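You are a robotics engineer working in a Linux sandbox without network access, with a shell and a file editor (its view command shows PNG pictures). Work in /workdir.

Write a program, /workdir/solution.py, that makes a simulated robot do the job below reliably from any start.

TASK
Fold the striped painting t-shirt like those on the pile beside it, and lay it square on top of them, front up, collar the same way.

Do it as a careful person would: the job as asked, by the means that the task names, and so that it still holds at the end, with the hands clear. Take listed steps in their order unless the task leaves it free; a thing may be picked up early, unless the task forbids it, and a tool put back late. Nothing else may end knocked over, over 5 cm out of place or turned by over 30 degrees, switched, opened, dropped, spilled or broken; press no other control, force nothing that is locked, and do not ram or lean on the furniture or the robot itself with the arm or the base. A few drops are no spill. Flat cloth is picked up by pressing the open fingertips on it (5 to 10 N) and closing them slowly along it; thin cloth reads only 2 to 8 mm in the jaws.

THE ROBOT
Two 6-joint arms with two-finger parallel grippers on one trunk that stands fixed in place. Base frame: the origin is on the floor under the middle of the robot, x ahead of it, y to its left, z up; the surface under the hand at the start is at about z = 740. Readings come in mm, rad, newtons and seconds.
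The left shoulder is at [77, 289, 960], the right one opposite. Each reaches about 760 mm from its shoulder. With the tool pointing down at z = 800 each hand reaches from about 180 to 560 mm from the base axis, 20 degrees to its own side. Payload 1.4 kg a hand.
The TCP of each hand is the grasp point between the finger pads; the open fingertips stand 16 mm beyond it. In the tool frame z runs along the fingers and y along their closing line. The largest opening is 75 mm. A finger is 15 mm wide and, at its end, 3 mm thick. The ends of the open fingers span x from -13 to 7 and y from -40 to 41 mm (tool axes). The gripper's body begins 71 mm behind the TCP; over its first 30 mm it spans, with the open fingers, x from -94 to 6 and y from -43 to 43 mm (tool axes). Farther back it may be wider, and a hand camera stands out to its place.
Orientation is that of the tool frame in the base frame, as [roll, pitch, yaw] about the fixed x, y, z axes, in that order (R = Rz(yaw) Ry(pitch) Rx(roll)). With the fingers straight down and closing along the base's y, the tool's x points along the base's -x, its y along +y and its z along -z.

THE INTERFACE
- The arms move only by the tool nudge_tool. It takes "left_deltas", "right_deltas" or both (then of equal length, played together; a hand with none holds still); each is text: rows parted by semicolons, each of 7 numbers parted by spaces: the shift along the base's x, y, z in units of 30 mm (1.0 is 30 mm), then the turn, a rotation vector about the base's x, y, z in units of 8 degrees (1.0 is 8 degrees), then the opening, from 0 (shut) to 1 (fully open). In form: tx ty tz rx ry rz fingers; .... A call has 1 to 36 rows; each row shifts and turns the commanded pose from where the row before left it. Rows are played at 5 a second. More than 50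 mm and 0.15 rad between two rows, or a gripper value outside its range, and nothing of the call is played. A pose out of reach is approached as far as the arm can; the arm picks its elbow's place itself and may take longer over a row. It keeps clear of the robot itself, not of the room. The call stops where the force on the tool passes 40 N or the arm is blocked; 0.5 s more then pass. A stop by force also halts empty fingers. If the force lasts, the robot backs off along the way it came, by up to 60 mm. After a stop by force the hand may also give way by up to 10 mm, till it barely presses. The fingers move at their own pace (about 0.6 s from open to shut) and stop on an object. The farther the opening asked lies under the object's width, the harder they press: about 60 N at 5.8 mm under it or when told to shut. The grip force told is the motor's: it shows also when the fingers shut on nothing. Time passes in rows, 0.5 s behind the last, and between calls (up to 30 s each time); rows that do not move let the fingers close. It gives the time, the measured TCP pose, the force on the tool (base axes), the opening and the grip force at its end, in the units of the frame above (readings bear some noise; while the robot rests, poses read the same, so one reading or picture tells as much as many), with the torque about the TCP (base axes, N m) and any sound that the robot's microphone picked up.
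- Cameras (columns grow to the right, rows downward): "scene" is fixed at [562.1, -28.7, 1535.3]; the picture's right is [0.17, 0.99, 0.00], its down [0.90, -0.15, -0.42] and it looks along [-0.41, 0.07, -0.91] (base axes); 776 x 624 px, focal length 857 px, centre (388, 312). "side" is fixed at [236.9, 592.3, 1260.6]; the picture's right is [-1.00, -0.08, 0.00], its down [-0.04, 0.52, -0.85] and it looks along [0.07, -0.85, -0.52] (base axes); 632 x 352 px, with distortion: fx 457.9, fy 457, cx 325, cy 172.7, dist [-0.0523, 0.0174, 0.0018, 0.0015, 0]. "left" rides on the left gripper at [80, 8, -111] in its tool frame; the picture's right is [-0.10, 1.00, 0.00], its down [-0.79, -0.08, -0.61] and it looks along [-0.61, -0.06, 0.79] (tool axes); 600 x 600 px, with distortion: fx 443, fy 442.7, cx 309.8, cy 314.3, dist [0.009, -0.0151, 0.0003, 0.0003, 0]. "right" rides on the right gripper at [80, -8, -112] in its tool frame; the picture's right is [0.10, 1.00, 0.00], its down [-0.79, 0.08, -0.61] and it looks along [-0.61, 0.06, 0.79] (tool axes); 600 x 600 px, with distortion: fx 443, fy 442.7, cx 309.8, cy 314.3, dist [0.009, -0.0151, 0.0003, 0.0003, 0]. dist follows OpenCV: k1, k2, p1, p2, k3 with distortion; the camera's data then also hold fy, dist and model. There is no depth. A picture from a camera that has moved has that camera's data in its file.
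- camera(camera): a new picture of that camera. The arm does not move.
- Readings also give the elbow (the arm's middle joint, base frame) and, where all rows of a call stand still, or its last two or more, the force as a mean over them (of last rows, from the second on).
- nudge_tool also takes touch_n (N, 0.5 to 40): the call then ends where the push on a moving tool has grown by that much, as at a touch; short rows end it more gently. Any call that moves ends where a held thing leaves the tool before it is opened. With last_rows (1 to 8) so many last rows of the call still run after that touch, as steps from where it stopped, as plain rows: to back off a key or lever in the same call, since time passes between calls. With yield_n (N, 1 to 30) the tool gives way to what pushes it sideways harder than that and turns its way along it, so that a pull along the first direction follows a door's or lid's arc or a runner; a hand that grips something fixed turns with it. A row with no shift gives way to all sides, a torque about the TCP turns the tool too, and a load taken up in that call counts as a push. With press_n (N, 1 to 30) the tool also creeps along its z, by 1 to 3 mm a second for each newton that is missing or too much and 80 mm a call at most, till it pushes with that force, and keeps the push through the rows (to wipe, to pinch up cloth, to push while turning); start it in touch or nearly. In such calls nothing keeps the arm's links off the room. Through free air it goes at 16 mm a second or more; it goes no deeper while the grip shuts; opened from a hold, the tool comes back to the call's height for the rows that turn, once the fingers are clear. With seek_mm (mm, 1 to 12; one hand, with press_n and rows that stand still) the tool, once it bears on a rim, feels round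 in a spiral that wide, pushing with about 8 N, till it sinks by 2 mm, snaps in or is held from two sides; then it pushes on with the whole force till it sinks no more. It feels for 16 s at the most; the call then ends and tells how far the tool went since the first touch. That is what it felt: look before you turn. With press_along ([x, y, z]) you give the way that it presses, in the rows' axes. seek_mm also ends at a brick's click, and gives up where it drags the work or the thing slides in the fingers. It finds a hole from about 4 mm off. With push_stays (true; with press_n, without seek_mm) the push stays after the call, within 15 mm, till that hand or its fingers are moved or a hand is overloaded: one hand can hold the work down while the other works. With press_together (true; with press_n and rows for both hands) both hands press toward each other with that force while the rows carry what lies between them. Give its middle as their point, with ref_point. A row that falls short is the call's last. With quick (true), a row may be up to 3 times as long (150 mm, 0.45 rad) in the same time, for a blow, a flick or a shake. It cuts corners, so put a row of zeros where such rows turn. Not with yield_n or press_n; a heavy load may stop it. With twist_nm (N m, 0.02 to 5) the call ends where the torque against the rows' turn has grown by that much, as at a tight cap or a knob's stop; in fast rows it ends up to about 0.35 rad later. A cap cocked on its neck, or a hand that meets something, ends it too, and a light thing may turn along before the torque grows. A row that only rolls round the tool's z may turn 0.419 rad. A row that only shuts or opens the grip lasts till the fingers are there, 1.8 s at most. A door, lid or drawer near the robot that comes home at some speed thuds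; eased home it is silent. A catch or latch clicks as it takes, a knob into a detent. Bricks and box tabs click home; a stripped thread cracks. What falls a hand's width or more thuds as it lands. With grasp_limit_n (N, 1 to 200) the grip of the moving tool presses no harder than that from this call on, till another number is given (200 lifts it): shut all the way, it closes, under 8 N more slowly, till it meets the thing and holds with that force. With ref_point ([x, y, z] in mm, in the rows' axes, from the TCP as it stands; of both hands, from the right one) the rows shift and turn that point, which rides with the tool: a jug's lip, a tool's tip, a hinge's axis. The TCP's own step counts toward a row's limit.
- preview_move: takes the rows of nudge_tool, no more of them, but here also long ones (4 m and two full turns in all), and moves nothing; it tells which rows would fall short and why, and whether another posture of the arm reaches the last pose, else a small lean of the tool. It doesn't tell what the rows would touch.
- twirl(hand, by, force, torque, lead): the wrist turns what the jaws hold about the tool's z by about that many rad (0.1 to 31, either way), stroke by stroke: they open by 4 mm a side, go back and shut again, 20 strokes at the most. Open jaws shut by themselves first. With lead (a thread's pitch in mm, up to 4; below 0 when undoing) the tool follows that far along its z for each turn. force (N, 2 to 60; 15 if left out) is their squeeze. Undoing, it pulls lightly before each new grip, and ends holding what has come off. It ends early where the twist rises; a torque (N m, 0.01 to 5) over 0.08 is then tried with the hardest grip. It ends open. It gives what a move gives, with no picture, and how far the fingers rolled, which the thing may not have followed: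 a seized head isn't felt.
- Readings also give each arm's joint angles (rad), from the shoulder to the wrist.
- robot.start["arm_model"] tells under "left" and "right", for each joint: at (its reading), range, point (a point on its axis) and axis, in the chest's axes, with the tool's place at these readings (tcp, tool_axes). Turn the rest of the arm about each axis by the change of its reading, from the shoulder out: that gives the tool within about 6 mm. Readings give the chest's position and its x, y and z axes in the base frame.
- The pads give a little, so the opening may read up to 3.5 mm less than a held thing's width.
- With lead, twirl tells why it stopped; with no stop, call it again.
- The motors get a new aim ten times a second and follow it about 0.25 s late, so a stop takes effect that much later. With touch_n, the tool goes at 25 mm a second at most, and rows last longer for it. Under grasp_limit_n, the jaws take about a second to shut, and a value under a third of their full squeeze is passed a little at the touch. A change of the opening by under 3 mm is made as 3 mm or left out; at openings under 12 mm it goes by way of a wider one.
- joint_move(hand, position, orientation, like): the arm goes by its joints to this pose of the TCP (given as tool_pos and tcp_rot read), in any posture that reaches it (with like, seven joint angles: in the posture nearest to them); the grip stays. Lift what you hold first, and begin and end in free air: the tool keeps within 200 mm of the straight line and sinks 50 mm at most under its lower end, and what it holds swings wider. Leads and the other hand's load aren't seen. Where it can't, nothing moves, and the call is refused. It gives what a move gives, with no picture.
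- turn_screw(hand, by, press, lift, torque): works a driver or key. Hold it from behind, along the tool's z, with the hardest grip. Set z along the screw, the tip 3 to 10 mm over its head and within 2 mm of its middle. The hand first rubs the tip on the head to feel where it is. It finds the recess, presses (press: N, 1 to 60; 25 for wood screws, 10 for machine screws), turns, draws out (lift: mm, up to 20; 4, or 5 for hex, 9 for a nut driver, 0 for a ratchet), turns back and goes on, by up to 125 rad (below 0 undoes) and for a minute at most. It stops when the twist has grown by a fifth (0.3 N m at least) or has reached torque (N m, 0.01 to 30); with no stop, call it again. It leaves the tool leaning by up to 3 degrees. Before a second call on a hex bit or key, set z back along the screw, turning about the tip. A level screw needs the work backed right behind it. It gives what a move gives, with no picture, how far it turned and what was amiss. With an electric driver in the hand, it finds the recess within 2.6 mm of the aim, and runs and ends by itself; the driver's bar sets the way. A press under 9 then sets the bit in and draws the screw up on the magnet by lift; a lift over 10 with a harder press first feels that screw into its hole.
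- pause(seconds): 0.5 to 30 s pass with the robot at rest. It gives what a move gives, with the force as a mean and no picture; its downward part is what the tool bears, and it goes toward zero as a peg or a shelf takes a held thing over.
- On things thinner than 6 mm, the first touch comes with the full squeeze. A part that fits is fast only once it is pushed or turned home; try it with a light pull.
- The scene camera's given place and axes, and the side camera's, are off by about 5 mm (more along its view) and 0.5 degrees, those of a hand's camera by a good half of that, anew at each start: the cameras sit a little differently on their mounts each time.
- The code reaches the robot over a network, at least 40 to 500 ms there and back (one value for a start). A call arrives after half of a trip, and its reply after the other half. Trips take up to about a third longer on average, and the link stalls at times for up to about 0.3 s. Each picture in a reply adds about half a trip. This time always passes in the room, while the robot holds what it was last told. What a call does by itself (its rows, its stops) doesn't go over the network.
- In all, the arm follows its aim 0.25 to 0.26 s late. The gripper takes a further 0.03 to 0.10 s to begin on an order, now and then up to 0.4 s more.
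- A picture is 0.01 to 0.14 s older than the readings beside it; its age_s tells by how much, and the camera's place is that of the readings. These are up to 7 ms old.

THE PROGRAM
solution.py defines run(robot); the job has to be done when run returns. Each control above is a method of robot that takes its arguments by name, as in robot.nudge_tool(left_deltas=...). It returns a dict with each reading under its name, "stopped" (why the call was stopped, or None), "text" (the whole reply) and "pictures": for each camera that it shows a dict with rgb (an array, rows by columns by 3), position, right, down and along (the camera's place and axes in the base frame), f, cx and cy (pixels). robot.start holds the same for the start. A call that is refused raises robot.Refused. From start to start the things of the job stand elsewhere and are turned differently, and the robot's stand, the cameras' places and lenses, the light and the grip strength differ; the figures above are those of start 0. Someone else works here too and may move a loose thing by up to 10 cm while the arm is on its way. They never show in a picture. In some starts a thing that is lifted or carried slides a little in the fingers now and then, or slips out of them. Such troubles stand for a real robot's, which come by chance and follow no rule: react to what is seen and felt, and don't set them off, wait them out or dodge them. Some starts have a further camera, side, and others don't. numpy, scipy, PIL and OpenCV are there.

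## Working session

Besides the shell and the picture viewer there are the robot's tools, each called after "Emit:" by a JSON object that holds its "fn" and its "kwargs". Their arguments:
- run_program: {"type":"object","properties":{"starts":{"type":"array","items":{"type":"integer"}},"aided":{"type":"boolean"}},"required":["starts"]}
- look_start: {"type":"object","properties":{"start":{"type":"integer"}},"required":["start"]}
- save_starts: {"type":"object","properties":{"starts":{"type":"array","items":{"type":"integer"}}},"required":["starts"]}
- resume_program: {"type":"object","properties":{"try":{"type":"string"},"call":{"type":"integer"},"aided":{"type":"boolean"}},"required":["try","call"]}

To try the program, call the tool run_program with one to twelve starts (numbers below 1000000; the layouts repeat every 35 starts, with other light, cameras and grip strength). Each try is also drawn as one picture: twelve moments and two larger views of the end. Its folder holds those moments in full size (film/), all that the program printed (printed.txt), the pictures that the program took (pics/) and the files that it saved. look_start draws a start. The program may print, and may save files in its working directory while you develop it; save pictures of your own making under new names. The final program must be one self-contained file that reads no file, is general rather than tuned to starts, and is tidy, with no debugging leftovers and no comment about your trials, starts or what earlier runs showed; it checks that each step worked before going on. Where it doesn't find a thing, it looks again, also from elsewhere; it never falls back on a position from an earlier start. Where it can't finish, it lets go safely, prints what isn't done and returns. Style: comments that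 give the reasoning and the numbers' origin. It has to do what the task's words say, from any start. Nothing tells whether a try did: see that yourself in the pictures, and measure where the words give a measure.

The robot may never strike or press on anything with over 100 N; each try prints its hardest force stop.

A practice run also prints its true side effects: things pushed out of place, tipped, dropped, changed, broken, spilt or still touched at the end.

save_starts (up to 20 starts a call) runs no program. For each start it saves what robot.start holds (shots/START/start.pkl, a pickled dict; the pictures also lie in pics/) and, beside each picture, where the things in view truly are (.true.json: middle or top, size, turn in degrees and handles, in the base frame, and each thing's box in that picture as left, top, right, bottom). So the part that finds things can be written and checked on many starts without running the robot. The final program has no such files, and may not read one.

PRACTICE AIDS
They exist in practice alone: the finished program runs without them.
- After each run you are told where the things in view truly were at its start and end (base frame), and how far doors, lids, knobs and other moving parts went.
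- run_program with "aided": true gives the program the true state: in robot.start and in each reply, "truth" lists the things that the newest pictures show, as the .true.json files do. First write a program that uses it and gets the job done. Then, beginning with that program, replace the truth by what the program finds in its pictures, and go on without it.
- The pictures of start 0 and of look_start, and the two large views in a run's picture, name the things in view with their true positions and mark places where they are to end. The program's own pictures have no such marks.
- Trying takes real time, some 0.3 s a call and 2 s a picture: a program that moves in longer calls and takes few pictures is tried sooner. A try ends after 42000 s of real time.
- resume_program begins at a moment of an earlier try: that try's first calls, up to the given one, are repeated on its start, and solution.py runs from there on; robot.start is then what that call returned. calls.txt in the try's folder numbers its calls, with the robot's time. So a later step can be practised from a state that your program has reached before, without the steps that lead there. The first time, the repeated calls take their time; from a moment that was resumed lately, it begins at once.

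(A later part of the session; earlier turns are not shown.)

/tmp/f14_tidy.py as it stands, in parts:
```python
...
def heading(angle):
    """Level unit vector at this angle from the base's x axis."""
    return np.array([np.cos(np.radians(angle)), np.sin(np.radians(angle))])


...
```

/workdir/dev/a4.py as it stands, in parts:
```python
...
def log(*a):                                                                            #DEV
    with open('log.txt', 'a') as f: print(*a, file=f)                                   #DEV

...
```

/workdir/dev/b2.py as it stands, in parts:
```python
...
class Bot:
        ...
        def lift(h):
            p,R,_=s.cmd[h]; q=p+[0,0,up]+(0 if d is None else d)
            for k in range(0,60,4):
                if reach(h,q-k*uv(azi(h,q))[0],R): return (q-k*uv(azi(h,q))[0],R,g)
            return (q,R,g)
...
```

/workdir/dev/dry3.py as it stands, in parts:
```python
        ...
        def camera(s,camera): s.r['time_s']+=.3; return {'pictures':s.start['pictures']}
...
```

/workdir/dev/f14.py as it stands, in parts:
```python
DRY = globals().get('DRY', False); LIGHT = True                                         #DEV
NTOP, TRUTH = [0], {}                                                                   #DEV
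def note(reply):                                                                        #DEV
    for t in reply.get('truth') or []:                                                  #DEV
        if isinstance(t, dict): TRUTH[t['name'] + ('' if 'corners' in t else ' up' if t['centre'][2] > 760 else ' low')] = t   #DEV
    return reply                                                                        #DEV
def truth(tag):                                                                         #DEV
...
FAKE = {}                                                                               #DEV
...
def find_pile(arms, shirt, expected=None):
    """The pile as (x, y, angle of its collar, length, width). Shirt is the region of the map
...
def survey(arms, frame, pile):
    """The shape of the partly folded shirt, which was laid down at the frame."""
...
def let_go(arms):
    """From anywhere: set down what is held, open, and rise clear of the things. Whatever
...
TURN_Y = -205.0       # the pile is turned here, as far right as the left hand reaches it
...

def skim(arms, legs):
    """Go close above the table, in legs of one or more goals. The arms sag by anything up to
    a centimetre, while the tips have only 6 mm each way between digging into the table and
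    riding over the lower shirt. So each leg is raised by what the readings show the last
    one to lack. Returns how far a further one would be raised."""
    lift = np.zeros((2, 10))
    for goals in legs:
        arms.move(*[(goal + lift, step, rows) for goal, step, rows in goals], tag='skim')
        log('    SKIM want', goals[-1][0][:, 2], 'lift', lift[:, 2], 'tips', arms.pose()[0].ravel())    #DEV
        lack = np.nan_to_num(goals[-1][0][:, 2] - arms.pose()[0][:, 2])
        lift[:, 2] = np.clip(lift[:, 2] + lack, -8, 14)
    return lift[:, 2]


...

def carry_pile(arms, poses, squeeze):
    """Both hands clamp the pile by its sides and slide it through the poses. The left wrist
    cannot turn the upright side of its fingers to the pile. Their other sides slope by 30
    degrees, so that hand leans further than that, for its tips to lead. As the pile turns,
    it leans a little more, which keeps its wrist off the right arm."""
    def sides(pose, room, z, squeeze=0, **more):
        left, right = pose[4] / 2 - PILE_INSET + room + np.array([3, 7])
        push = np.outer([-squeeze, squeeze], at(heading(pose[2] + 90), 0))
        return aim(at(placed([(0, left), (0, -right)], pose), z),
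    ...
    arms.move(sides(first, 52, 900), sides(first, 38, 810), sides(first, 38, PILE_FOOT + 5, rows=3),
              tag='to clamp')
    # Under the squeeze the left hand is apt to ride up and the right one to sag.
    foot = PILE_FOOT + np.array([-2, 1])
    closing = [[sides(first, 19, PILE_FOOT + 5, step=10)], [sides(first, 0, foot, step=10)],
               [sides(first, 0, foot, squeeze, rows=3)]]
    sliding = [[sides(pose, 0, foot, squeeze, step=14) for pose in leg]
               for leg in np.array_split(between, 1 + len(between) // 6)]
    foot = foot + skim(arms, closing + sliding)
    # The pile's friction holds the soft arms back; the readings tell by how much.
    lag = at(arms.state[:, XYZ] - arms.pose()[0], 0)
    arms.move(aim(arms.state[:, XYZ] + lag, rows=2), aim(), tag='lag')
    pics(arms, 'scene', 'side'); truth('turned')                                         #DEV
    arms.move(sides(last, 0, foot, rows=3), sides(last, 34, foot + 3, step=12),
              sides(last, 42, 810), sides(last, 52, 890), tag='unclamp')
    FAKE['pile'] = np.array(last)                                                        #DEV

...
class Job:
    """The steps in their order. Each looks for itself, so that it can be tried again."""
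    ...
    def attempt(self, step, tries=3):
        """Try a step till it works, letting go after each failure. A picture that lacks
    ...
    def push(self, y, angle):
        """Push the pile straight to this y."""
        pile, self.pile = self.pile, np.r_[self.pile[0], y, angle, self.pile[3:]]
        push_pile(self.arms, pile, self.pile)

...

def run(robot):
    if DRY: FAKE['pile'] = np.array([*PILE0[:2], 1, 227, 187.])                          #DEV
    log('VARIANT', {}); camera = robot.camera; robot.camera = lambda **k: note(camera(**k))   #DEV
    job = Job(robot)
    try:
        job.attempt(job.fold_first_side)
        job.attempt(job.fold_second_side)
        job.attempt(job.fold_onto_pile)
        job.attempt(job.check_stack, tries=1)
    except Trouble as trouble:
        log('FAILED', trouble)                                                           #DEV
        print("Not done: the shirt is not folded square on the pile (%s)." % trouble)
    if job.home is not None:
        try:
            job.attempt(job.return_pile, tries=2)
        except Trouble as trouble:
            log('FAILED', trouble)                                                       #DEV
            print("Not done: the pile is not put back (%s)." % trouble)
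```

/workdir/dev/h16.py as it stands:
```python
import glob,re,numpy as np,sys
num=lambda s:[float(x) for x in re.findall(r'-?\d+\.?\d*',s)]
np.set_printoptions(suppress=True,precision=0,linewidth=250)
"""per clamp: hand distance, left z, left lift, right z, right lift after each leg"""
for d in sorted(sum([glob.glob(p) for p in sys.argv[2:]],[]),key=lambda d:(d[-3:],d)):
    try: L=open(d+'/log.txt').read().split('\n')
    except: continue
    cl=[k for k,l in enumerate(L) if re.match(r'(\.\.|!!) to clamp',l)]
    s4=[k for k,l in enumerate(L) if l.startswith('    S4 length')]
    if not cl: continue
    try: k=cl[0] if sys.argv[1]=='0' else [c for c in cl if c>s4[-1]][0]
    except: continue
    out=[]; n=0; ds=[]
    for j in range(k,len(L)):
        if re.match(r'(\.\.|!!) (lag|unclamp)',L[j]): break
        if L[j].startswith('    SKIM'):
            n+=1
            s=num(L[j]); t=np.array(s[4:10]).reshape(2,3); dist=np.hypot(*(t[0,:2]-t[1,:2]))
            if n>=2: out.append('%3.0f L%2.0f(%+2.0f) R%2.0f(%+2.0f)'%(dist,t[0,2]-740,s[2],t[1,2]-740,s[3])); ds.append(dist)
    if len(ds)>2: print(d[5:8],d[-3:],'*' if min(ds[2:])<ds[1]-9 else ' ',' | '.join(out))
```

```bash
cd /workdir && python3 dev/h16.py 1 'runs/02[2-8]_*'; cat dev/build4.sh; python3 - <<'E'
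import json,glob
f=sorted(glob.glob('/workdir/shots/1/*/*scene*.true.json')+glob.glob('/workdir/shots/1/*scene*.true.json'))
print(f); print(json.dumps(json.load(open(f[0])))[:1800])
E
```

```text
028 184 * 189 L 9(-1) R15(+1) | 184 L10(-1) R12(-2) | 178 L 7(-1) R 8(-1) | 175 L 5(+0) R 8(+2) | 174 L12(+4) R19(+6)
024 209   188 L 8(-2) R13(+4) | 180 L10(-1) R13(+2) | 174 L 6(-3) R 2(+1) | 172 L 4(-0) R16(+11) | 174 L13(+4) R13(+7)
028 209   187 L11(-1) R15(+3) | 179 L10(-4) R10(-0) | 174 L 5(-5) R 3(+2) | 172 L 4(-1) R15(+10) | 172 L 6(+3) R14(+8)
023 229   192 L 9(-1) R13(-4) | 185 L 9(-0) R11(-5) | 183 L 7(-1) R 5(-5) | 182 L 5(+1) R 8(+3) | 181 L 5(+5) R15(+6)
023 233 * 187 L 9(-2) R14(-2) | 183 L10(-2) R13(-3) | 176 L 7(-3) R 3(-4) | 173 L 5(-0) R12(+6) | 172 L 7(+4) R13(+6)
024 233 * 187 L 7(-3) R13(+3) | 183 L 7(-1) R15(+2) | 175 L 7(+1) R 3(-1) | 171 L 5(+3) R11(+8) | 171 L12(+6) R15(+9)
028 233 * 185 L 9(-1) R13(-1) | 182 L 9(-1) R 9(-2) | 175 L 7(-1) R 2(+1) | 171 L 5(+1) R13(+10) | 170 L 6(+5) R16(+9)
023 237 * 188 L10(+1) R15(-4) | 186 L10(+0) R 4(-7) | 181 L 7(-1) R 5(+0) | 178 L 7(+1) R13(+7) | 175 L 6(+4) R16(+7)
023 238   185 L 8(-4) R15(+0) | 181 L 8(-2) R13(-3) | 174 L 5(-1) R 3(-4) | 172 L 6(+2) R 9(+4) | 173 L14(+6) R14(+8)
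024 238   189 L 7(-2) R15(-1) | 186 L 6(-0) R12(-4) | 181 L 5(+2) R 3(-4) | 178 L 7(+6) R 9(+5) | 177 L14(+8) R16(+7)
028 238 * 188 L10(-1) R14(-3) | 185 L 8(-3) R13(-5) | 181 L 4(-2) R 4(-6) | 177 L 3(+3) R10(+3) | 176 L10(+9) R12(+5)
023 241   182 L10(-3) R12(-1) | 178 L 9(-4) R 8(-1) | 176 L 6(-3) R 4(+3) | 176 L 5(-0) R16(+11) | 178 L 7(+3) R14(+7)
024 241   185 L 8(-2) R16(-0) | 179 L 8(-1) R10(-4) | 176 L 6(-0) R 2(-3) | 176 L 5(+2) R13(+7) | 177 L 7(+6) R14(+6)
028 241   183 L10(+1) R14(-2) | 179 L10(-0) R11(-4) | 175 L 6(-2) R 2(-3) | 176 L 5(+1) R13(+6) | 177 L 5(+5) R13(+5)
023 280   178 L10(-1) R15(-2) | 172 L10(-2) R12(-4) | 167 L 6(-3) R 3(-4) | 166 L 7(-0) R10(+4) | 165 L11(+1) R15(+6)
024 281 * 185 L 9(-1) R15(+0) | 176 L10(-1) R12(-3) | 170 L 8(-2) R 3(-3) | 167 L 7(-1) R 8(+6) | 169 L 9(+1) R16(+9)
028 281 * 182 L10(-2) R13(-2) | 176 L 9(-3) R12(-2) | 169 L 8(-3) R 4(-3) | 166 L 7(-2) R11(+6) | 169 L 8(-0) R14(+6)
023 284   189 L 9(-2) R16(-5) | 175 L11(-2) R 9(-8) | 169 L 9(-4) R 3(-5) | 169 L 7(-4) R14(+4) | 170 L 6(-2) R14(+2)
024 284 * 188 L 8(-0) R17(+0) | 184 L 9(+0) R10(-4) | 179 L 8(+0) R 2(-2) | 175 L 8(+1) R10(+8) | 173 L 7(+2) R17(+10)
028 284   183 L 9(-2) R15(+0) | 179 L 9(-2) R 5(-3) | 175 L 8(-2) R 6(+4) | 173 L 8(-1) R14(+10) | 174 L 6(+1) R15(+8)
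023 287   192 L10(-0) R12(+0) | 184 L11(-2) R12(-0) | 179 L 8(-4) R 1(+0) | 179 L 5(-3) R14(+11) | 181 L 5(+1) R15(+10)
024 287   187 L 9(+2) R 9(+7) | 179 L 8(+3) R19(+10) | 177 L 6(+4) R 4(+3) | 177 L 5(+6) R11(+11) | 179 L10(+11) R14(+13)
028 287   187 L10(+0) R12(+2) | 182 L10(-1) R 9(+2) | 176 L 6(-2) R 9(+6) | 179 L 5(+2) R18(+9) | 180 L 6(+6) R10(+3)
023 302 * 177 L 6(-3) R 9(-0) | 175 L 7(+0) R11(+2) | 164 L 9(+2) R 9(+4) | 162 L11(+2) R12(+7) | 172 L 4(+0) R16(+7)
024 302 * 178 L 6(-2) R 5(+0) | 176 L 7(+0) R 9(+7) | 158 L18(+2) R22(+10) | 163 L12(-7) R25(-0) | 158 L 9(-8) R13(-8)
028 302 * 176 L11(+0) R 7(+0) | 172 L11(-2) R12(+5) | 163 L 4(-4) R14(+5) | 159 L10(+1) R 9(+2) | 160 L 8(-0) R15(+5)
028 305   183 L10(-4) R13(-1) | 179 L 8(-5) R 6(-2) | 175 L 7(-4) R 9(+4) | 173 L 6(-2) R16(+7) | 174 L 8(+2) R11(+3)
023 316   187 L 9(-2) R18(-1) | 180 L 9(-1) R11(-7) | 177 L 8(-1) R 4(-6) | 176 L 6(-0) R 7(+2) | 177 L 5(+2) R13(+7)
024 316 * 178 L 8(-4) R13(+0) | 161 L 9(-3) R 9(-1) | 148 L11(-2) R 8(+2) | 150 L10(-4) R14(+7) | 150 L13(-5) R15(+5)
028 316 * 202 L28(-8) R21(-5) | 191 L28(-8) R16(-8) | 171 L28(-8) R10(-8) | 151 L27(-8) R 4(-6) | 138 L26(-8) R13(+3)
023 319   182 L10(-1) R17(+2) | 180 L10(-2) R14(-3) | 175 L 8(-3) R 2(-5) | 174 L 7(-1) R11(+5) | 173 L 6(+1) R13(+6)
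024 319   186 L 8(-2) R12(+0) | 180 L 8(-0) R11(+0) | 175 L 8(+1) R 3(+1) | 173 L 7(+2) R14(+10) | 173 L 7(+4) R14(+8)
024 320   185 L 8(-1) R11(-3) | 180 L 8(+0) R12(-2) | 178 L 8(+1) R 4(-2) | 177 L 6(+2) R12(+7) | 178 L 6(+4) R15(+7)
028 320   183 L 9(-2) R14(-3) | 180 L 9(-2) R11(-5) | 177 L 8(-2) R 2(-4) | 177 L 7(-1) R11(+6) | 177 L 5(+1) R15(+7)
023 323 * 183 L 9(-4) R20(-2) | 180 L 9(-4) R14(-8) | 172 L 7(-4) R 4(-8) | 169 L 6(-2) R10(+0) | 169 L12(+1) R15(+3)
024 323 * 187 L 9(-0) R10(-1) | 183 L 8(-0) R 8(+0) | 175 L 7(+1) R 5(+4) | 171 L 6(+3) R16(+11) | 171 L12(+7) R14(+7)
cd /workdir; cat dev/a4.py dev/s4.py dev/$1 > solution.py
['/workdir/shots/1/pics/000_scene.true.json']
{"time_s": 0.0, "things": [{"name": "striped t-shirt", "centre": [411.0, -8.0, 742.0], "corners": [[177.0, 155.0, 742.0], [183.0, -178.0, 742.0], [530.0, -258.0, 743.0], [521.0, 247.0, 743.0]], "top_z": 748.0, "own_corners": [[177.0, 155.0, 742.0], [183.0, -178.0, 742.0], [530.0, -258.0, 743.0], [521.0, 247.0, 743.0]], "lies_open": 1.0, "neck": [614.0, -4.0, 742.0], "box": [190, 37, 652, 521]}, {"name": "folded striped t-shirt", "centre": [330.0, -425.0, 771.0], "size": [189.0, 229.0, 21.0], "yaw": -89.0, "tilt": 0, "foot_top_z": [761.0, 782.0], "box": [739, 142, 768, 171]}, {"name": "folded striped t-shirt", "centre": [340.0, -421.0, 750.0], "size": [189.0, 229.0, 21.0], "yaw": -91.0, "tilt": 0, "foot_top_z": [738.0, 762.0], "box": [737, 169, 776, 293]}]}
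```

```bash
cd /workdir && cat dev/dry3.py; grep -E 'PILE|OFF|TRUTH pile' runs/028_start233/log.txt runs/028_start302/log.txt | cut -c1-200
```

```text
"""Kinematic dry run of solution.py (v3): no cloth, perfect arms."""
import sys,os,pickle,json,glob,time,numpy as np
sys.path.insert(0,'/workdir/dev'); from tv3 import truth
from scipy.spatial.transform import Rotation as Rot
PY={}
for sid in map(int,sys.argv[1].split(',')):
    os.makedirs(f'/tmp/dry/start{sid}',exist_ok=True); os.chdir(f'/tmp/dry/start{sid}')
    if os.path.exists('log.txt'): os.remove('log.txt')
    tp,pile=truth(sid)
    ns={'DRY':True,'TRUE':tp,'PILE0':pile['centre'] if pile else [380,-475]}; exec(open('/workdir/solution.py').read(),ns); ns['savetop']=lambda *a,**k:None
    class R:
        Refused=KeyError
        def __init__(s): s.start=pickle.load(open(f'/workdir/shots/{sid%35}/start.pkl','rb')); s.r=dict(s.start)
        def nudge_tool(s,**k):
            for h in ('left','right'):
                if h+'_deltas' not in k: continue
                p=np.array(s.r[h+'_tool_pos']);Q=Rot.from_euler('xyz',s.r[h+'_tcp_rot']); rows=k[h+'_deltas'].split(';')
                for row in rows:
                    x=np.array(row.split(),float); p=p+30*x[:3];Q=Rot.from_rotvec(np.radians(8*x[3:6]))*Q
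                    assert np.linalg.norm(x[:3])*30<=50 and np.linalg.norm(np.radians(8*x[3:6]))<=.15 and 0<=x[6]<=1
                s.r[h+'_tool_pos']=p;s.r[h+'_tcp_rot']=Q.as_euler('xyz');s.r[h+'_width']=max(4,75*x[6])
            s.r['time_s']+=0.2*len(rows)+0.8; s.r['text']=''; s.r['stopped']=None; return dict(s.r)
        def preview_move(s,**k): return {'text':''}
        def camera(s,camera): s.r['time_s']+=.3; return {'pictures':s.start['pictures']}
    t=time.process_time(); r=R(); ns['run'](r); print(sid,'time',round(r.r['time_s']),'cpu',round(time.process_time()-t,1)); sys.stdout.flush(); os.system("grep -E '%s' log.txt | head -60"%(sys.argv[2] if len(sys.argv)>2 else '!!|FAILED'))
runs/028_start233/log.txt:    PILE [ 323.7 -417.5   -0.4  226.9  183.6] meant None agree 1.00 1.00 stripes [-11.  21.  49.  23.]
runs/028_start233/log.txt:    TRUTH pile  low [ 340. -421.  750.] [-91.] [0]
runs/028_start233/log.txt:    TRUTH pile t up [ 330. -425.  771.] [-89.] [0]
runs/028_start233/log.txt:    TRUTH pile hirt [402.  40. 742.] [ 165.  199.  742.  176. -133.  742.  525. -208.  743.  509.  296.  743.] [605.  47. 742.] [748.]
runs/028_start233/log.txt:    PILE [ 323.3 -420.3    1.2  224.3  183.3] meant [ 323.7 -417.5   -0.4  226.9  183.6] agree 0.82 1.00 stripes [-15.  17.  62.  22.]
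runs/028_start233/log.txt:    TRUTH pile  low [ 340. -421.  750.] [-91.] [0]
runs/028_start233/log.txt:    TRUTH pile t up [ 330. -425.  771.] [-89.] [0]
runs/028_start233/log.txt:    TRUTH pile hirt [500. 169. 747.] [498. 399. 765. 558. 377. 753. 408.  81. 746. 498.  66. 772.] [464. -27. 742.] [772.]
runs/028_start233/log.txt:    OFF [ -60.  -257.7] -77.18052615369575
runs/028_start233/log.txt:    PILE [ 328.3 -211.6    2.8  223.7  183.8] meant [ 323.3 -205.     1.2  226.9  183.6] agree 0.91 1.00 stripes [-12.  20.  46.  27.]
runs/028_start233/log.txt:    TRUTH pile  low [ 341. -209.  750.] [-88.] [0]
runs/028_start233/log.txt:    TRUTH pile t up [ 329. -213.  771.] [-87.] [0]
runs/028_start233/log.txt:    TRUTH pile hirt [500. 169. 747.] [498. 399. 765. 558. 377. 753. 408.  81. 746. 498.  66. 772.] [464. -27. 742.] [772.]
runs/028_start233/log.txt:    OFF [-97.  -52.3] -75.63457392162285
runs/028_start233/log.txt:    PILE [ 422.3 -191.8   78.6  226.5  182.3] meant [ 433.8 -179.9   78.4  226.9  183.6] agree 0.96 1.00 stripes [-11.  33.  58.  25.]
runs/028_start233/log.txt:    TRUTH pile  low [ 436. -176.  750.] [-16.] [0]
runs/028_start233/log.txt:    TRUTH pile t up [ 418. -191.  771.] [-9.] [0]
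runs/028_start233/log.txt:    TRUTH pile hirt [500. 169. 747.] [498. 399. 765. 558. 377. 753. 408.  81. 746. 498.  66. 772.] [464. -27. 742.] [772.]
runs/028_start233/log.txt:    OFF [ -8.9 -14. ] 0.2351963443369698
runs/028_start233/log.txt:    PILE [ 426.8 -171.6   82.5  226.9  183.1] meant [ 433.8 -179.9   78.4  226.9  183.6] agree 0.88 0.99 stripes [-12.  35.  54.  24.]
runs/028_start233/log.txt:    TRUTH pile  low [ 445. -155.  750.] [-11.] [0]
runs/028_start233/log.txt:    TRUTH pile t up [ 422. -171.  771.] [-6.] [0]
runs/028_start233/log.txt:    TRUTH pile hirt [500. 169. 747.] [498. 399. 765. 558. 377. 753. 408.  81. 746. 498.  66. 772.] [464. -27. 742.] [772.]
runs/028_start233/log.txt:    OFF [-8.5  6.7] 4.048244937728171
runs/028_start233/log.txt:    PILE [ 424.6 -169.2   80.1  224.2  189.8] meant [ 433.8 -179.9   78.4  226.9  183.6] agree 0.87 0.99 stripes [-12.  39.  60.  24.]
runs/028_start233/log.txt:    TRUTH pile  low [ 444. -154.  750.] [-9.] [0]
runs/028_start233/log.txt:    TRUTH pile t up [ 420. -167.  771.] [-11.] [0]
runs/028_start233/log.txt:    TRUTH pile hirt [500. 169. 747.] [498. 399. 765. 558. 377. 753. 408.  81. 746. 498.  66. 772.] [464. -27. 742.] [772.]
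runs/028_start233/log.txt:    OFF [-11.2   8.7] 1.6704963320325135
runs/028_start233/log.txt:    PILE [ 429.9 -165.    81.2  230.7  201.3] meant [ 424.6 -169.2   80.1  226.9  183.6] agree 0.86 0.99 stripes [-4. 52. 54. 54.]
runs/028_start233/log.txt:    TRUTH pile  low [ 444. -154.  750.] [-9.] [0]
runs/028_start233/log.txt:    TRUTH pile t up [ 420. -167.  771.] [-11.] [0]
runs/028_start233/log.txt:    TRUTH pile hirt [ 427. -172.  796.] [ 422.  -67.  799.  469.  -78.  790.  406. -198.  797.  390. -108.  797.] [438. -66. 797.] [825.]
runs/028_start233/log.txt:    PILE [ 318.7 -201.     5.8  228.9  207.5] meant [ 313.3 -205.     1.2  226.9  183.6] agree 0.90 0.99 stripes [-3. 55. 55. 60.]
runs/028_start233/log.txt:    TRUTH pile  low [ 332. -200.  750.] [-85.] [0]
runs/028_start233/log.txt:    TRUTH pile t up [ 313. -196.  771.] [-86.] [0]
runs/028_start233/log.txt:    TRUTH pile hirt [ 311. -207.  795.] [ 411. -174.  793.  413. -223.  789.  281. -194.  796.  363. -154.  797.] [ 417. -189.  791.] [822.]
runs/028_start233/log.txt:    PILE [ 328.3 -428.4    0.   229.   203.3] meant [ 318.7 -420.3    1.2  226.9  183.6] agree 0.79 0.99 stripes [-4. 57. 65. 53.]
runs/028_start233/log.txt:    TRUTH pile  low [ 347. -430.  750.] [-91.] [0]
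runs/028_start233/log.txt:    TRUTH pile t up [ 330. -425.  771.] [-92.] [0]
runs/028_start233/log.txt:    TRUTH pile hirt [ 327. -435.  795.] [ 429. -413.  793.  427. -462.  789.  298. -420.  796.  384. -389.  797.] [ 434. -428.  791.] [822.]
runs/028_start302/log.txt:    PILE [ 326.6 -417.4   -0.2  227.1  183.3] meant None agree 1.00 1.00 stripes [-11.  24.  59.  24.]
runs/028_start302/log.txt:    TRUTH pile  low [ 340. -421.  750.] [-91.] [0]
runs/028_start302/log.txt:    TRUTH pile t up [ 330. -425.  771.] [-89.] [0]
runs/028_start302/log.txt:    TRUTH pile hirt [418.  42. 742.] [ 203.  229.  742.  172. -102.  742.  509. -220.  743.  556.  282.  743.] [620.  23. 742.] [748.]
runs/028_start302/log.txt:    PILE [ 322.6 -418.     1.   223.6  183.7] meant [ 326.6 -417.4   -0.2  227.1  183.3] agree 0.82 1.00 stripes [-15.  21.  64.  20.]
runs/028_start302/log.txt:    TRUTH pile  low [ 340. -421.  750.] [-91.] [0]
runs/028_start302/log.txt:    TRUTH pile t up [ 330. -425.  771.] [-89.] [0]
runs/028_start302/log.txt:    TRUTH pile hirt [497. 167. 747.] [501. 404. 762. 544. 371. 746. 404.  64. 745. 505.  58. 765.] [449. -26. 742.] [765.]
runs/028_start302/log.txt:    OFF [ -41.4 -256.3] -75.8295874782629
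runs/028_start302/log.txt:    PILE [ 329.2 -209.5    2.5  223.3  183.8] meant [ 322.6 -205.     1.   227.1  183.3] agree 0.91 1.00 stripes [-12.  23.  45.  25.]
runs/028_start302/log.txt:    TRUTH pile  low [ 342. -208.  750.] [-88.] [0]
runs/028_start302/log.txt:    TRUTH pile t up [ 331. -212.  771.] [-87.] [0]
runs/028_start302/log.txt:    TRUTH pile hirt [497. 167. 747.] [501. 404. 762. 544. 371. 746. 404.  64. 745. 505.  58. 765.] [449. -26. 742.] [765.]
runs/028_start302/log.txt:    OFF [-82.5 -51.9] -74.27046223709368
runs/028_start302/log.txt:    PILE [ 402.8 -177.6   79.4  222.   186.5] meant [ 421.4 -177.9   76.8  227.1  183.3] agree 0.90 1.00 stripes [-13.  32.  54.  24.]
runs/028_start302/log.txt:    TRUTH pile  low [ 421. -167.  750.] [-10.] [0]
runs/028_start302/log.txt:    TRUTH pile t up [ 400. -177.  771.] [-11.] [0]
runs/028_start302/log.txt:    TRUTH pile hirt [497. 167. 747.] [501. 404. 762. 544. 371. 746. 404.  64. 745. 505.  58. 765.] [449. -26. 742.] [765.]
runs/028_start302/log.txt:    OFF [-18.2  -4. ] 2.5739196889665408
runs/028_start302/log.txt:    PILE [ 408.9 -176.5   75.7  221.8  187.5] meant [ 421.4 -177.9   76.8  227.1  183.3] agree 0.91 1.00 stripes [-12.  34.  54.  31.]
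runs/028_start302/log.txt:    TRUTH pile  low [ 425. -168.  750.] [-15.] [0]
runs/028_start302/log.txt:    TRUTH pile t up [ 406. -175.  771.] [-14.] [0]
runs/028_start302/log.txt:    TRUTH pile hirt [497. 167. 747.] [501. 404. 762. 544. 371. 746. 404.  64. 745. 505.  58. 765.] [449. -26. 742.] [765.]
runs/028_start302/log.txt:    OFF [-12.5  -1.6] -1.128416049618977
runs/028_start302/log.txt:    PILE [ 411.5 -176.2   76.2  221.7  187.3] meant [ 421.4 -177.9   76.8  227.1  183.3] agree 0.91 1.00 stripes [-12.  32.  51.  28.]
runs/028_start302/log.txt:    TRUTH pile  low [ 427. -168.  750.] [-15.] [0]
runs/028_start302/log.txt:    TRUTH pile t up [ 407. -175.  771.] [-13.] [0]
runs/028_start302/log.txt:    TRUTH pile hirt [497. 167. 747.] [501. 404. 762. 544. 371. 746. 404.  64. 745. 505.  58. 765.] [449. -26. 742.] [765.]
runs/028_start302/log.txt:    OFF [-10.1  -0.7] -0.660319535684792
runs/028_start302/log.txt:    PILE [ 412.5 -170.5   75.2  229.8  203.2] meant [ 411.5 -176.2   76.2  227.1  183.3] agree 0.83 1.00 stripes [-3. 58. 54. 62.]
runs/028_start302/log.txt:    TRUTH pile  low [ 427. -168.  750.] [-15.] [0]
runs/028_start302/log.txt:    TRUTH pile t up [ 407. -175.  771.] [-13.] [0]
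runs/028_start302/log.txt:    TRUTH pile hirt [ 407. -175.  794.] [ 391.  -79.  792.  430. -102.  787.  390. -109.  797.  416. -123.  786.] [434. -69. 783.] [822.]
runs/028_start302/log.txt:    PILE [ 311.6 -187.7    2.9  235.   216.3] meant [ 312.6 -205.     1.   227.1  183.3] agree 0.86 0.99 stripes [-5. 53. 62. 53.]
runs/028_start302/log.txt:    TRUTH pile  low [ 320. -201.  750.] [-87.] [0]
runs/028_start302/log.txt:    TRUTH pile t up [ 306. -195.  771.] [-84.] [0]
runs/028_start302/log.txt:    TRUTH pile hirt [ 306. -194.  794.] [ 391. -149.  792.  383. -193.  787.  364. -158.  797.  358. -186.  786.] [ 415. -188.  783.] [822.]
runs/028_start302/log.txt:    PILE [ 311.8 -413.2   -3.9  235.7  210.8] meant [ 311.6 -418.     1.   227.1  183.3] agree 0.75 0.99 stripes [-6. 51. 45. 52.]
runs/028_start302/log.txt:    TRUTH pile  low [ 326. -426.  750.] [-92.] [0]
runs/028_start302/log.txt:    TRUTH pile t up [ 313. -421.  771.] [-92.] [0]
runs/028_start302/log.txt:    TRUTH pile hirt [ 313. -420.  794.] [ 404. -386.  792.  389. -429.  787.  376. -391.  797.  366. -419.  786.] [ 422. -428.  783.] [822.]
```

```bash
cd /workdir && python3 - <<'E'
s=open('dev/f14.py').read()
s=s.replace('''    for t in reply.get('truth') or []:                                                  #DEV
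        if isinstance(t, dict): TRUTH[t['name'] + ('' if 'corners' in t else ' up' if t['centre'][2] > 760 else ' low')] = t   #DEV
''','''    ts = [t for t in reply.get('truth') or [] if isinstance(t, dict)]; zs = [t['centre'][2] for t in ts if 'corners' not in t]   #DEV
    for t in ts: TRUTH[t['name'] + ('' if 'corners' in t else ' up' if (t['centre'][2] > np.mean(zs) if len(zs) > 1 else t['centre'][2] > 760) else ' low')] = t   #DEV
''')
s=s.replace('''def skim(arms, legs):''','''def skim(arms, legs, most=14):''')
s=s.replace('''    lift = np.zeros((2, 10))
    for goals in legs:
''','''    lift, limit = np.zeros((2, 10)), None
    for goals in legs:
''')
s=s.replace('''        lift[:, 2] = np.clip(lift[:, 2] + lack, -8, 14)
''','''        limit = np.minimum(lack + most, 14) if limit is None else limit
        lift[:, 2] = np.clip(lift[:, 2] + lack, -8, limit)
''')
s=s.replace("def carry_pile(arms, poses, squeeze):","def carry_pile(arms, poses, squeeze, most=2):")
s=s.replace("foot = foot + skim(arms, closing + sliding)","foot = foot + skim(arms, closing + sliding, [most, 20])")
i=s.index("def run(robot):")
s=s[:i]+'''def run(robot):
    if DRY: FAKE['pile'] = np.array([*PILE0[:2], 1, 227, 187.])                          #DEV
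    log('VARIANT', {}); camera = robot.camera; robot.camera = lambda **k: note(camera(**k))   #DEV
    job = Job(robot); arms = job.arms
    job.attempt(job.fold_first_side)
    shape = survey(arms, job.frame, job.pile); region = shape.region
    home = job.pile.copy()
    goal = np.r_[432, -182, 77.5, home[3:]]
    job.push(TURN_Y, home[2])
    for squeeze, most in ((3.2, 2), (4.0, 2), (2.4, 2), (4.8, 2), (4.0, 14)):
        try:
            pile = find_pile(arms, region, job.pile)
            log('CYCLE', squeeze, most)
            clear = goal - np.r_[36 * heading(77.5), 0, 0, 0]
            carry_pile(arms, [pile, clear, goal], squeeze, most)
            pile = find_pile(arms, region, goal)
            log('RETURN')
            job.pile = np.r_[home[0] - 5, TURN_Y, home[2:]]
            carry_pile(arms, [pile, job.pile], 4.4, most)
        except Trouble as t:
            log('TROUBLE', t); let_go(arms)
    find_pile(arms, region, job.pile)
'''
open('dev/x1.py','w').write(s)
E
bash dev/build4.sh x1.py; python3 dev/dry3.py 2 '!!|FAILED|TROUBLE' 2>&1 | tail
```

```text
numpy/_core/fromnumeric.py:3860: RuntimeWarning: Mean of empty slice.
  return _methods._mean(a, axis=axis, dtype=dtype,
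numpy/_core/_methods.py:144: RuntimeWarning: invalid value encountered in divide
  ret = ret.dtype.type(ret / rcount)
2 time 410 cpu 12.9
```

Emit:
{"fn": "run_program", "kwargs": {"starts": [316,184,302,229,238,287,320,241], "aided": true}}

```text
start 316: the program ran to its end; ended at 418 s after 253 calls; force stops 0; side effects: tee pile was pushed out of place; picture: runs/029_start316/film.png
truly, at the start (base frame, mm): striped t-shirt middle [411.0, -8.0, 742.0], its own corners (two of the hem, then the upper outer ends) [[177.0, 155.0, 742.0], [183.0, -178.0, 742.0], [530.0, -258.0, 743.0], [522.0, 246.0, 743.0]], the middle of its top edge [614.0, -4.0, 742.0], 100% lying open; folded striped t-shirt middle [330.0, -425.0, 771.0], turned -89.0 degrees; folded striped t-shirt middle [340.0, -421.0, 750.0], turned -91.0 degrees
truly, at the end (base frame, mm): striped t-shirt middle [480.0, 175.0, 745.0], its own corners (two of the hem, then the upper outer ends) [[409.0, 425.0, 742.0], [568.0, 377.0, 749.0], [418.0, 74.0, 747.0], [267.0, 128.0, 741.0]], the middle of its top edge [467.0, -23.0, 742.0], 75% lying open; folded striped t-shirt middle [372.0, -205.0, 771.0], turned -92.0 degrees; folded striped t-shirt middle [350.0, -192.0, 750.0], turned -73.0 degrees

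start 184: the program ran to its end; ended at 402 s after 248 calls; force stops 0; side effects: tee pile was pushed out of place; picture: runs/029_start184/film.png
truly, at the start (base frame, mm): striped t-shirt middle [528.0, 93.0, 742.0], its own corners (two of the hem, then the upper outer ends) [[302.0, 267.0, 742.0], [291.0, -66.0, 742.0], [635.0, -163.0, 743.0], [651.0, 342.0, 743.0]], the middle of its top edge [731.0, 87.0, 742.0], 100% lying open; folded striped t-shirt middle [430.0, -325.0, 771.0], turned -89.0 degrees; folded striped t-shirt middle [440.0, -320.0, 750.0], turned -91.0 degrees
truly, at the end (base frame, mm): striped t-shirt middle [502.0, 170.0, 744.0], its own corners (two of the hem, then the upper outer ends) [[430.0, 422.0, 742.0], [588.0, 365.0, 750.0], [435.0, 74.0, 748.0], [276.0, 107.0, 742.0]], the middle of its top edge [492.0, -30.0, 742.0], 75% lying open; folded striped t-shirt middle [419.0, -190.0, 771.0], turned -89.0 degrees; folded striped t-shirt middle [461.0, -188.0, 750.0], turned -76.0 degrees

start 302: the program ran to its end; ended at 476 s after 243 calls; force stops 0; side effects: tee pile was pushed out of place; picture: runs/029_start302/film.png
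truly, at the start (base frame, mm): striped t-shirt middle [418.0, 42.0, 742.0], its own corners (two of the hem, then the upper outer ends) [[203.0, 229.0, 742.0], [172.0, -102.0, 742.0], [509.0, -220.0, 743.0], [556.0, 282.0, 743.0]], the middle of its top edge [620.0, 23.0, 742.0], 100% lying open; folded striped t-shirt middle [330.0, -425.0, 771.0], turned -89.0 degrees; folded striped t-shirt middle [340.0, -421.0, 750.0], turned -91.0 degrees
truly, at the end (base frame, mm): striped t-shirt middle [477.0, 174.0, 745.0], its own corners (two of the hem, then the upper outer ends) [[417.0, 431.0, 742.0], [548.0, 370.0, 750.0], [410.0, 61.0, 748.0], [251.0, 131.0, 741.0]], the middle of its top edge [456.0, -27.0, 742.0], 74% lying open; folded striped t-shirt middle [330.0, -199.0, 771.0], turned -79.0 degrees; folded striped t-shirt middle [348.0, -194.0, 750.0], turned -81.0 degrees

start 229: the program ran to its end; ended at 386 s after 244 calls; force stops 0; side effects: tee pile was pushed out of place; picture: runs/029_start229/film.png
truly, at the start (base frame, mm): striped t-shirt middle [485.0, -28.0, 742.0], its own corners (two of the hem, then the upper outer ends) [[293.0, 182.0, 742.0], [224.0, -143.0, 742.0], [545.0, -299.0, 743.0], [649.0, 195.0, 743.0]], the middle of its top edge [684.0, -70.0, 742.0], 100% lying open; folded striped t-shirt middle [380.0, -475.0, 771.0], turned -89.0 degrees; folded striped t-shirt middle [390.0, -471.0, 750.0], turned -91.0 degrees
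truly, at the end (base frame, mm): striped t-shirt middle [480.0, 175.0, 745.0], its own corners (two of the hem, then the upper outer ends) [[407.0, 424.0, 742.0], [566.0, 380.0, 747.0], [410.0, 77.0, 748.0], [264.0, 115.0, 741.0]], the middle of its top edge [470.0, -28.0, 742.0], 74% lying open; folded striped t-shirt middle [392.0, -208.0, 771.0], turned -90.0 degrees; folded striped t-shirt middle [389.0, -215.0, 750.0], turned -92.0 degrees

start 238: the program ran to its end; ended at 387 s after 233 calls; force stops 0; side effects: tee pile was pushed out of place; picture: runs/029_start238/film.png
truly, at the start (base frame, mm): striped t-shirt middle [422.0, 12.0, 742.0], its own corners (two of the hem, then the upper outer ends) [[188.0, 175.0, 742.0], [193.0, -158.0, 742.0], [541.0, -238.0, 743.0], [533.0, 266.0, 743.0]], the middle of its top edge [625.0, 16.0, 742.0], 100% lying open
truly, at the end (base frame, mm): striped t-shirt middle [478.0, 173.0, 745.0], its own corners (two of the hem, then the upper outer ends) [[416.0, 430.0, 742.0], [554.0, 348.0, 752.0], [408.0, 70.0, 745.0], [250.0, 121.0, 743.0]], the middle of its top edge [461.0, -27.0, 742.0], 75% lying open; folded striped t-shirt middle [370.0, -197.0, 771.0], turned -87.0 degrees; folded striped t-shirt middle [391.0, -199.0, 750.0], turned -84.0 degrees

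start 287: the program ran to its end; ended at 482 s after 265 calls; force stops 0; side effects: tee pile was pushed out of place; picture: runs/029_start287/film.png
truly, at the start (base frame, mm): striped t-shirt middle [446.0, 98.0, 742.0], its own corners (two of the hem, then the upper outer ends) [[186.0, 215.0, 742.0], [252.0, -111.0, 742.0], [609.0, -126.0, 743.0], [508.0, 368.0, 743.0]], the middle of its top edge [645.0, 139.0, 742.0], 100% lying open; folded striped t-shirt middle [330.0, -375.0, 771.0], turned -89.0 degrees; folded striped t-shirt middle [340.0, -371.0, 750.0], turned -91.0 degrees
truly, at the end (base frame, mm): striped t-shirt middle [474.0, 171.0, 744.0], its own corners (two of the hem, then the upper outer ends) [[399.0, 422.0, 742.0], [562.0, 366.0, 751.0], [407.0, 79.0, 749.0], [245.0, 107.0, 742.0]], the middle of its top edge [462.0, -31.0, 742.0], 76% lying open; folded striped t-shirt middle [312.0, -192.0, 771.0], turned -88.0 degrees; folded striped t-shirt middle [351.0, -197.0, 750.0], turned -86.0 degrees

start 320: the program ran to its end; ended at 480 s after 289 calls; force stops 0; side effects: tee pile was pushed out of place; picture: runs/029_start320/film.png
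truly, at the start (base frame, mm): striped t-shirt middle [455.0, 38.0, 742.0], its own corners (two of the hem, then the upper outer ends) [[176.0, 98.0, 742.0], [308.0, -207.0, 742.0], [660.0, -148.0, 743.0], [460.0, 315.0, 743.0]], the middle of its top edge [641.0, 118.0, 742.0], 100% lying open; folded striped t-shirt middle [330.0, -425.0, 771.0], turned -89.0 degrees; folded striped t-shirt middle [340.0, -421.0, 750.0], turned -91.0 degrees
truly, at the end (base frame, mm): striped t-shirt middle [486.0, 172.0, 745.0], its own corners (two of the hem, then the upper outer ends) [[425.0, 417.0, 742.0], [564.0, 358.0, 754.0], [426.0, 95.0, 748.0], [257.0, 109.0, 744.0]], the middle of its top edge [474.0, -29.0, 742.0], 75% lying open; folded striped t-shirt middle [365.0, -208.0, 771.0], turned -93.0 degrees; folded striped t-shirt middle [341.0, -193.0, 750.0], turned -74.0 degrees

start 241: the program ran to its end; ended at 421 s after 267 calls; force stops 0; side effects: tee pile was pushed out of place; picture: runs/029_start241/film.png
truly, at the start (base frame, mm): striped t-shirt middle [416.0, 103.0, 742.0], its own corners (two of the hem, then the upper outer ends) [[184.0, 269.0, 742.0], [185.0, -64.0, 742.0], [532.0, -149.0, 743.0], [530.0, 356.0, 743.0]], the middle of its top edge [619.0, 104.0, 742.0], 100% lying open; folded striped t-shirt middle [330.0, -375.0, 771.0], turned -89.0 degrees; folded striped t-shirt middle [340.0, -371.0, 750.0], turned -91.0 degrees
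truly, at the end (base frame, mm): striped t-shirt middle [475.0, 171.0, 745.0], its own corners (two of the hem, then the upper outer ends) [[398.0, 421.0, 742.0], [581.0, 371.0, 763.0], [408.0, 77.0, 748.0], [249.0, 104.0, 743.0]], the middle of its top edge [467.0, -31.0, 742.0], 76% lying open; folded striped t-shirt middle [329.0, -196.0, 771.0], turned -95.0 degrees; folded striped t-shirt middle [337.0, -197.0, 750.0], turned -77.0 degrees
```

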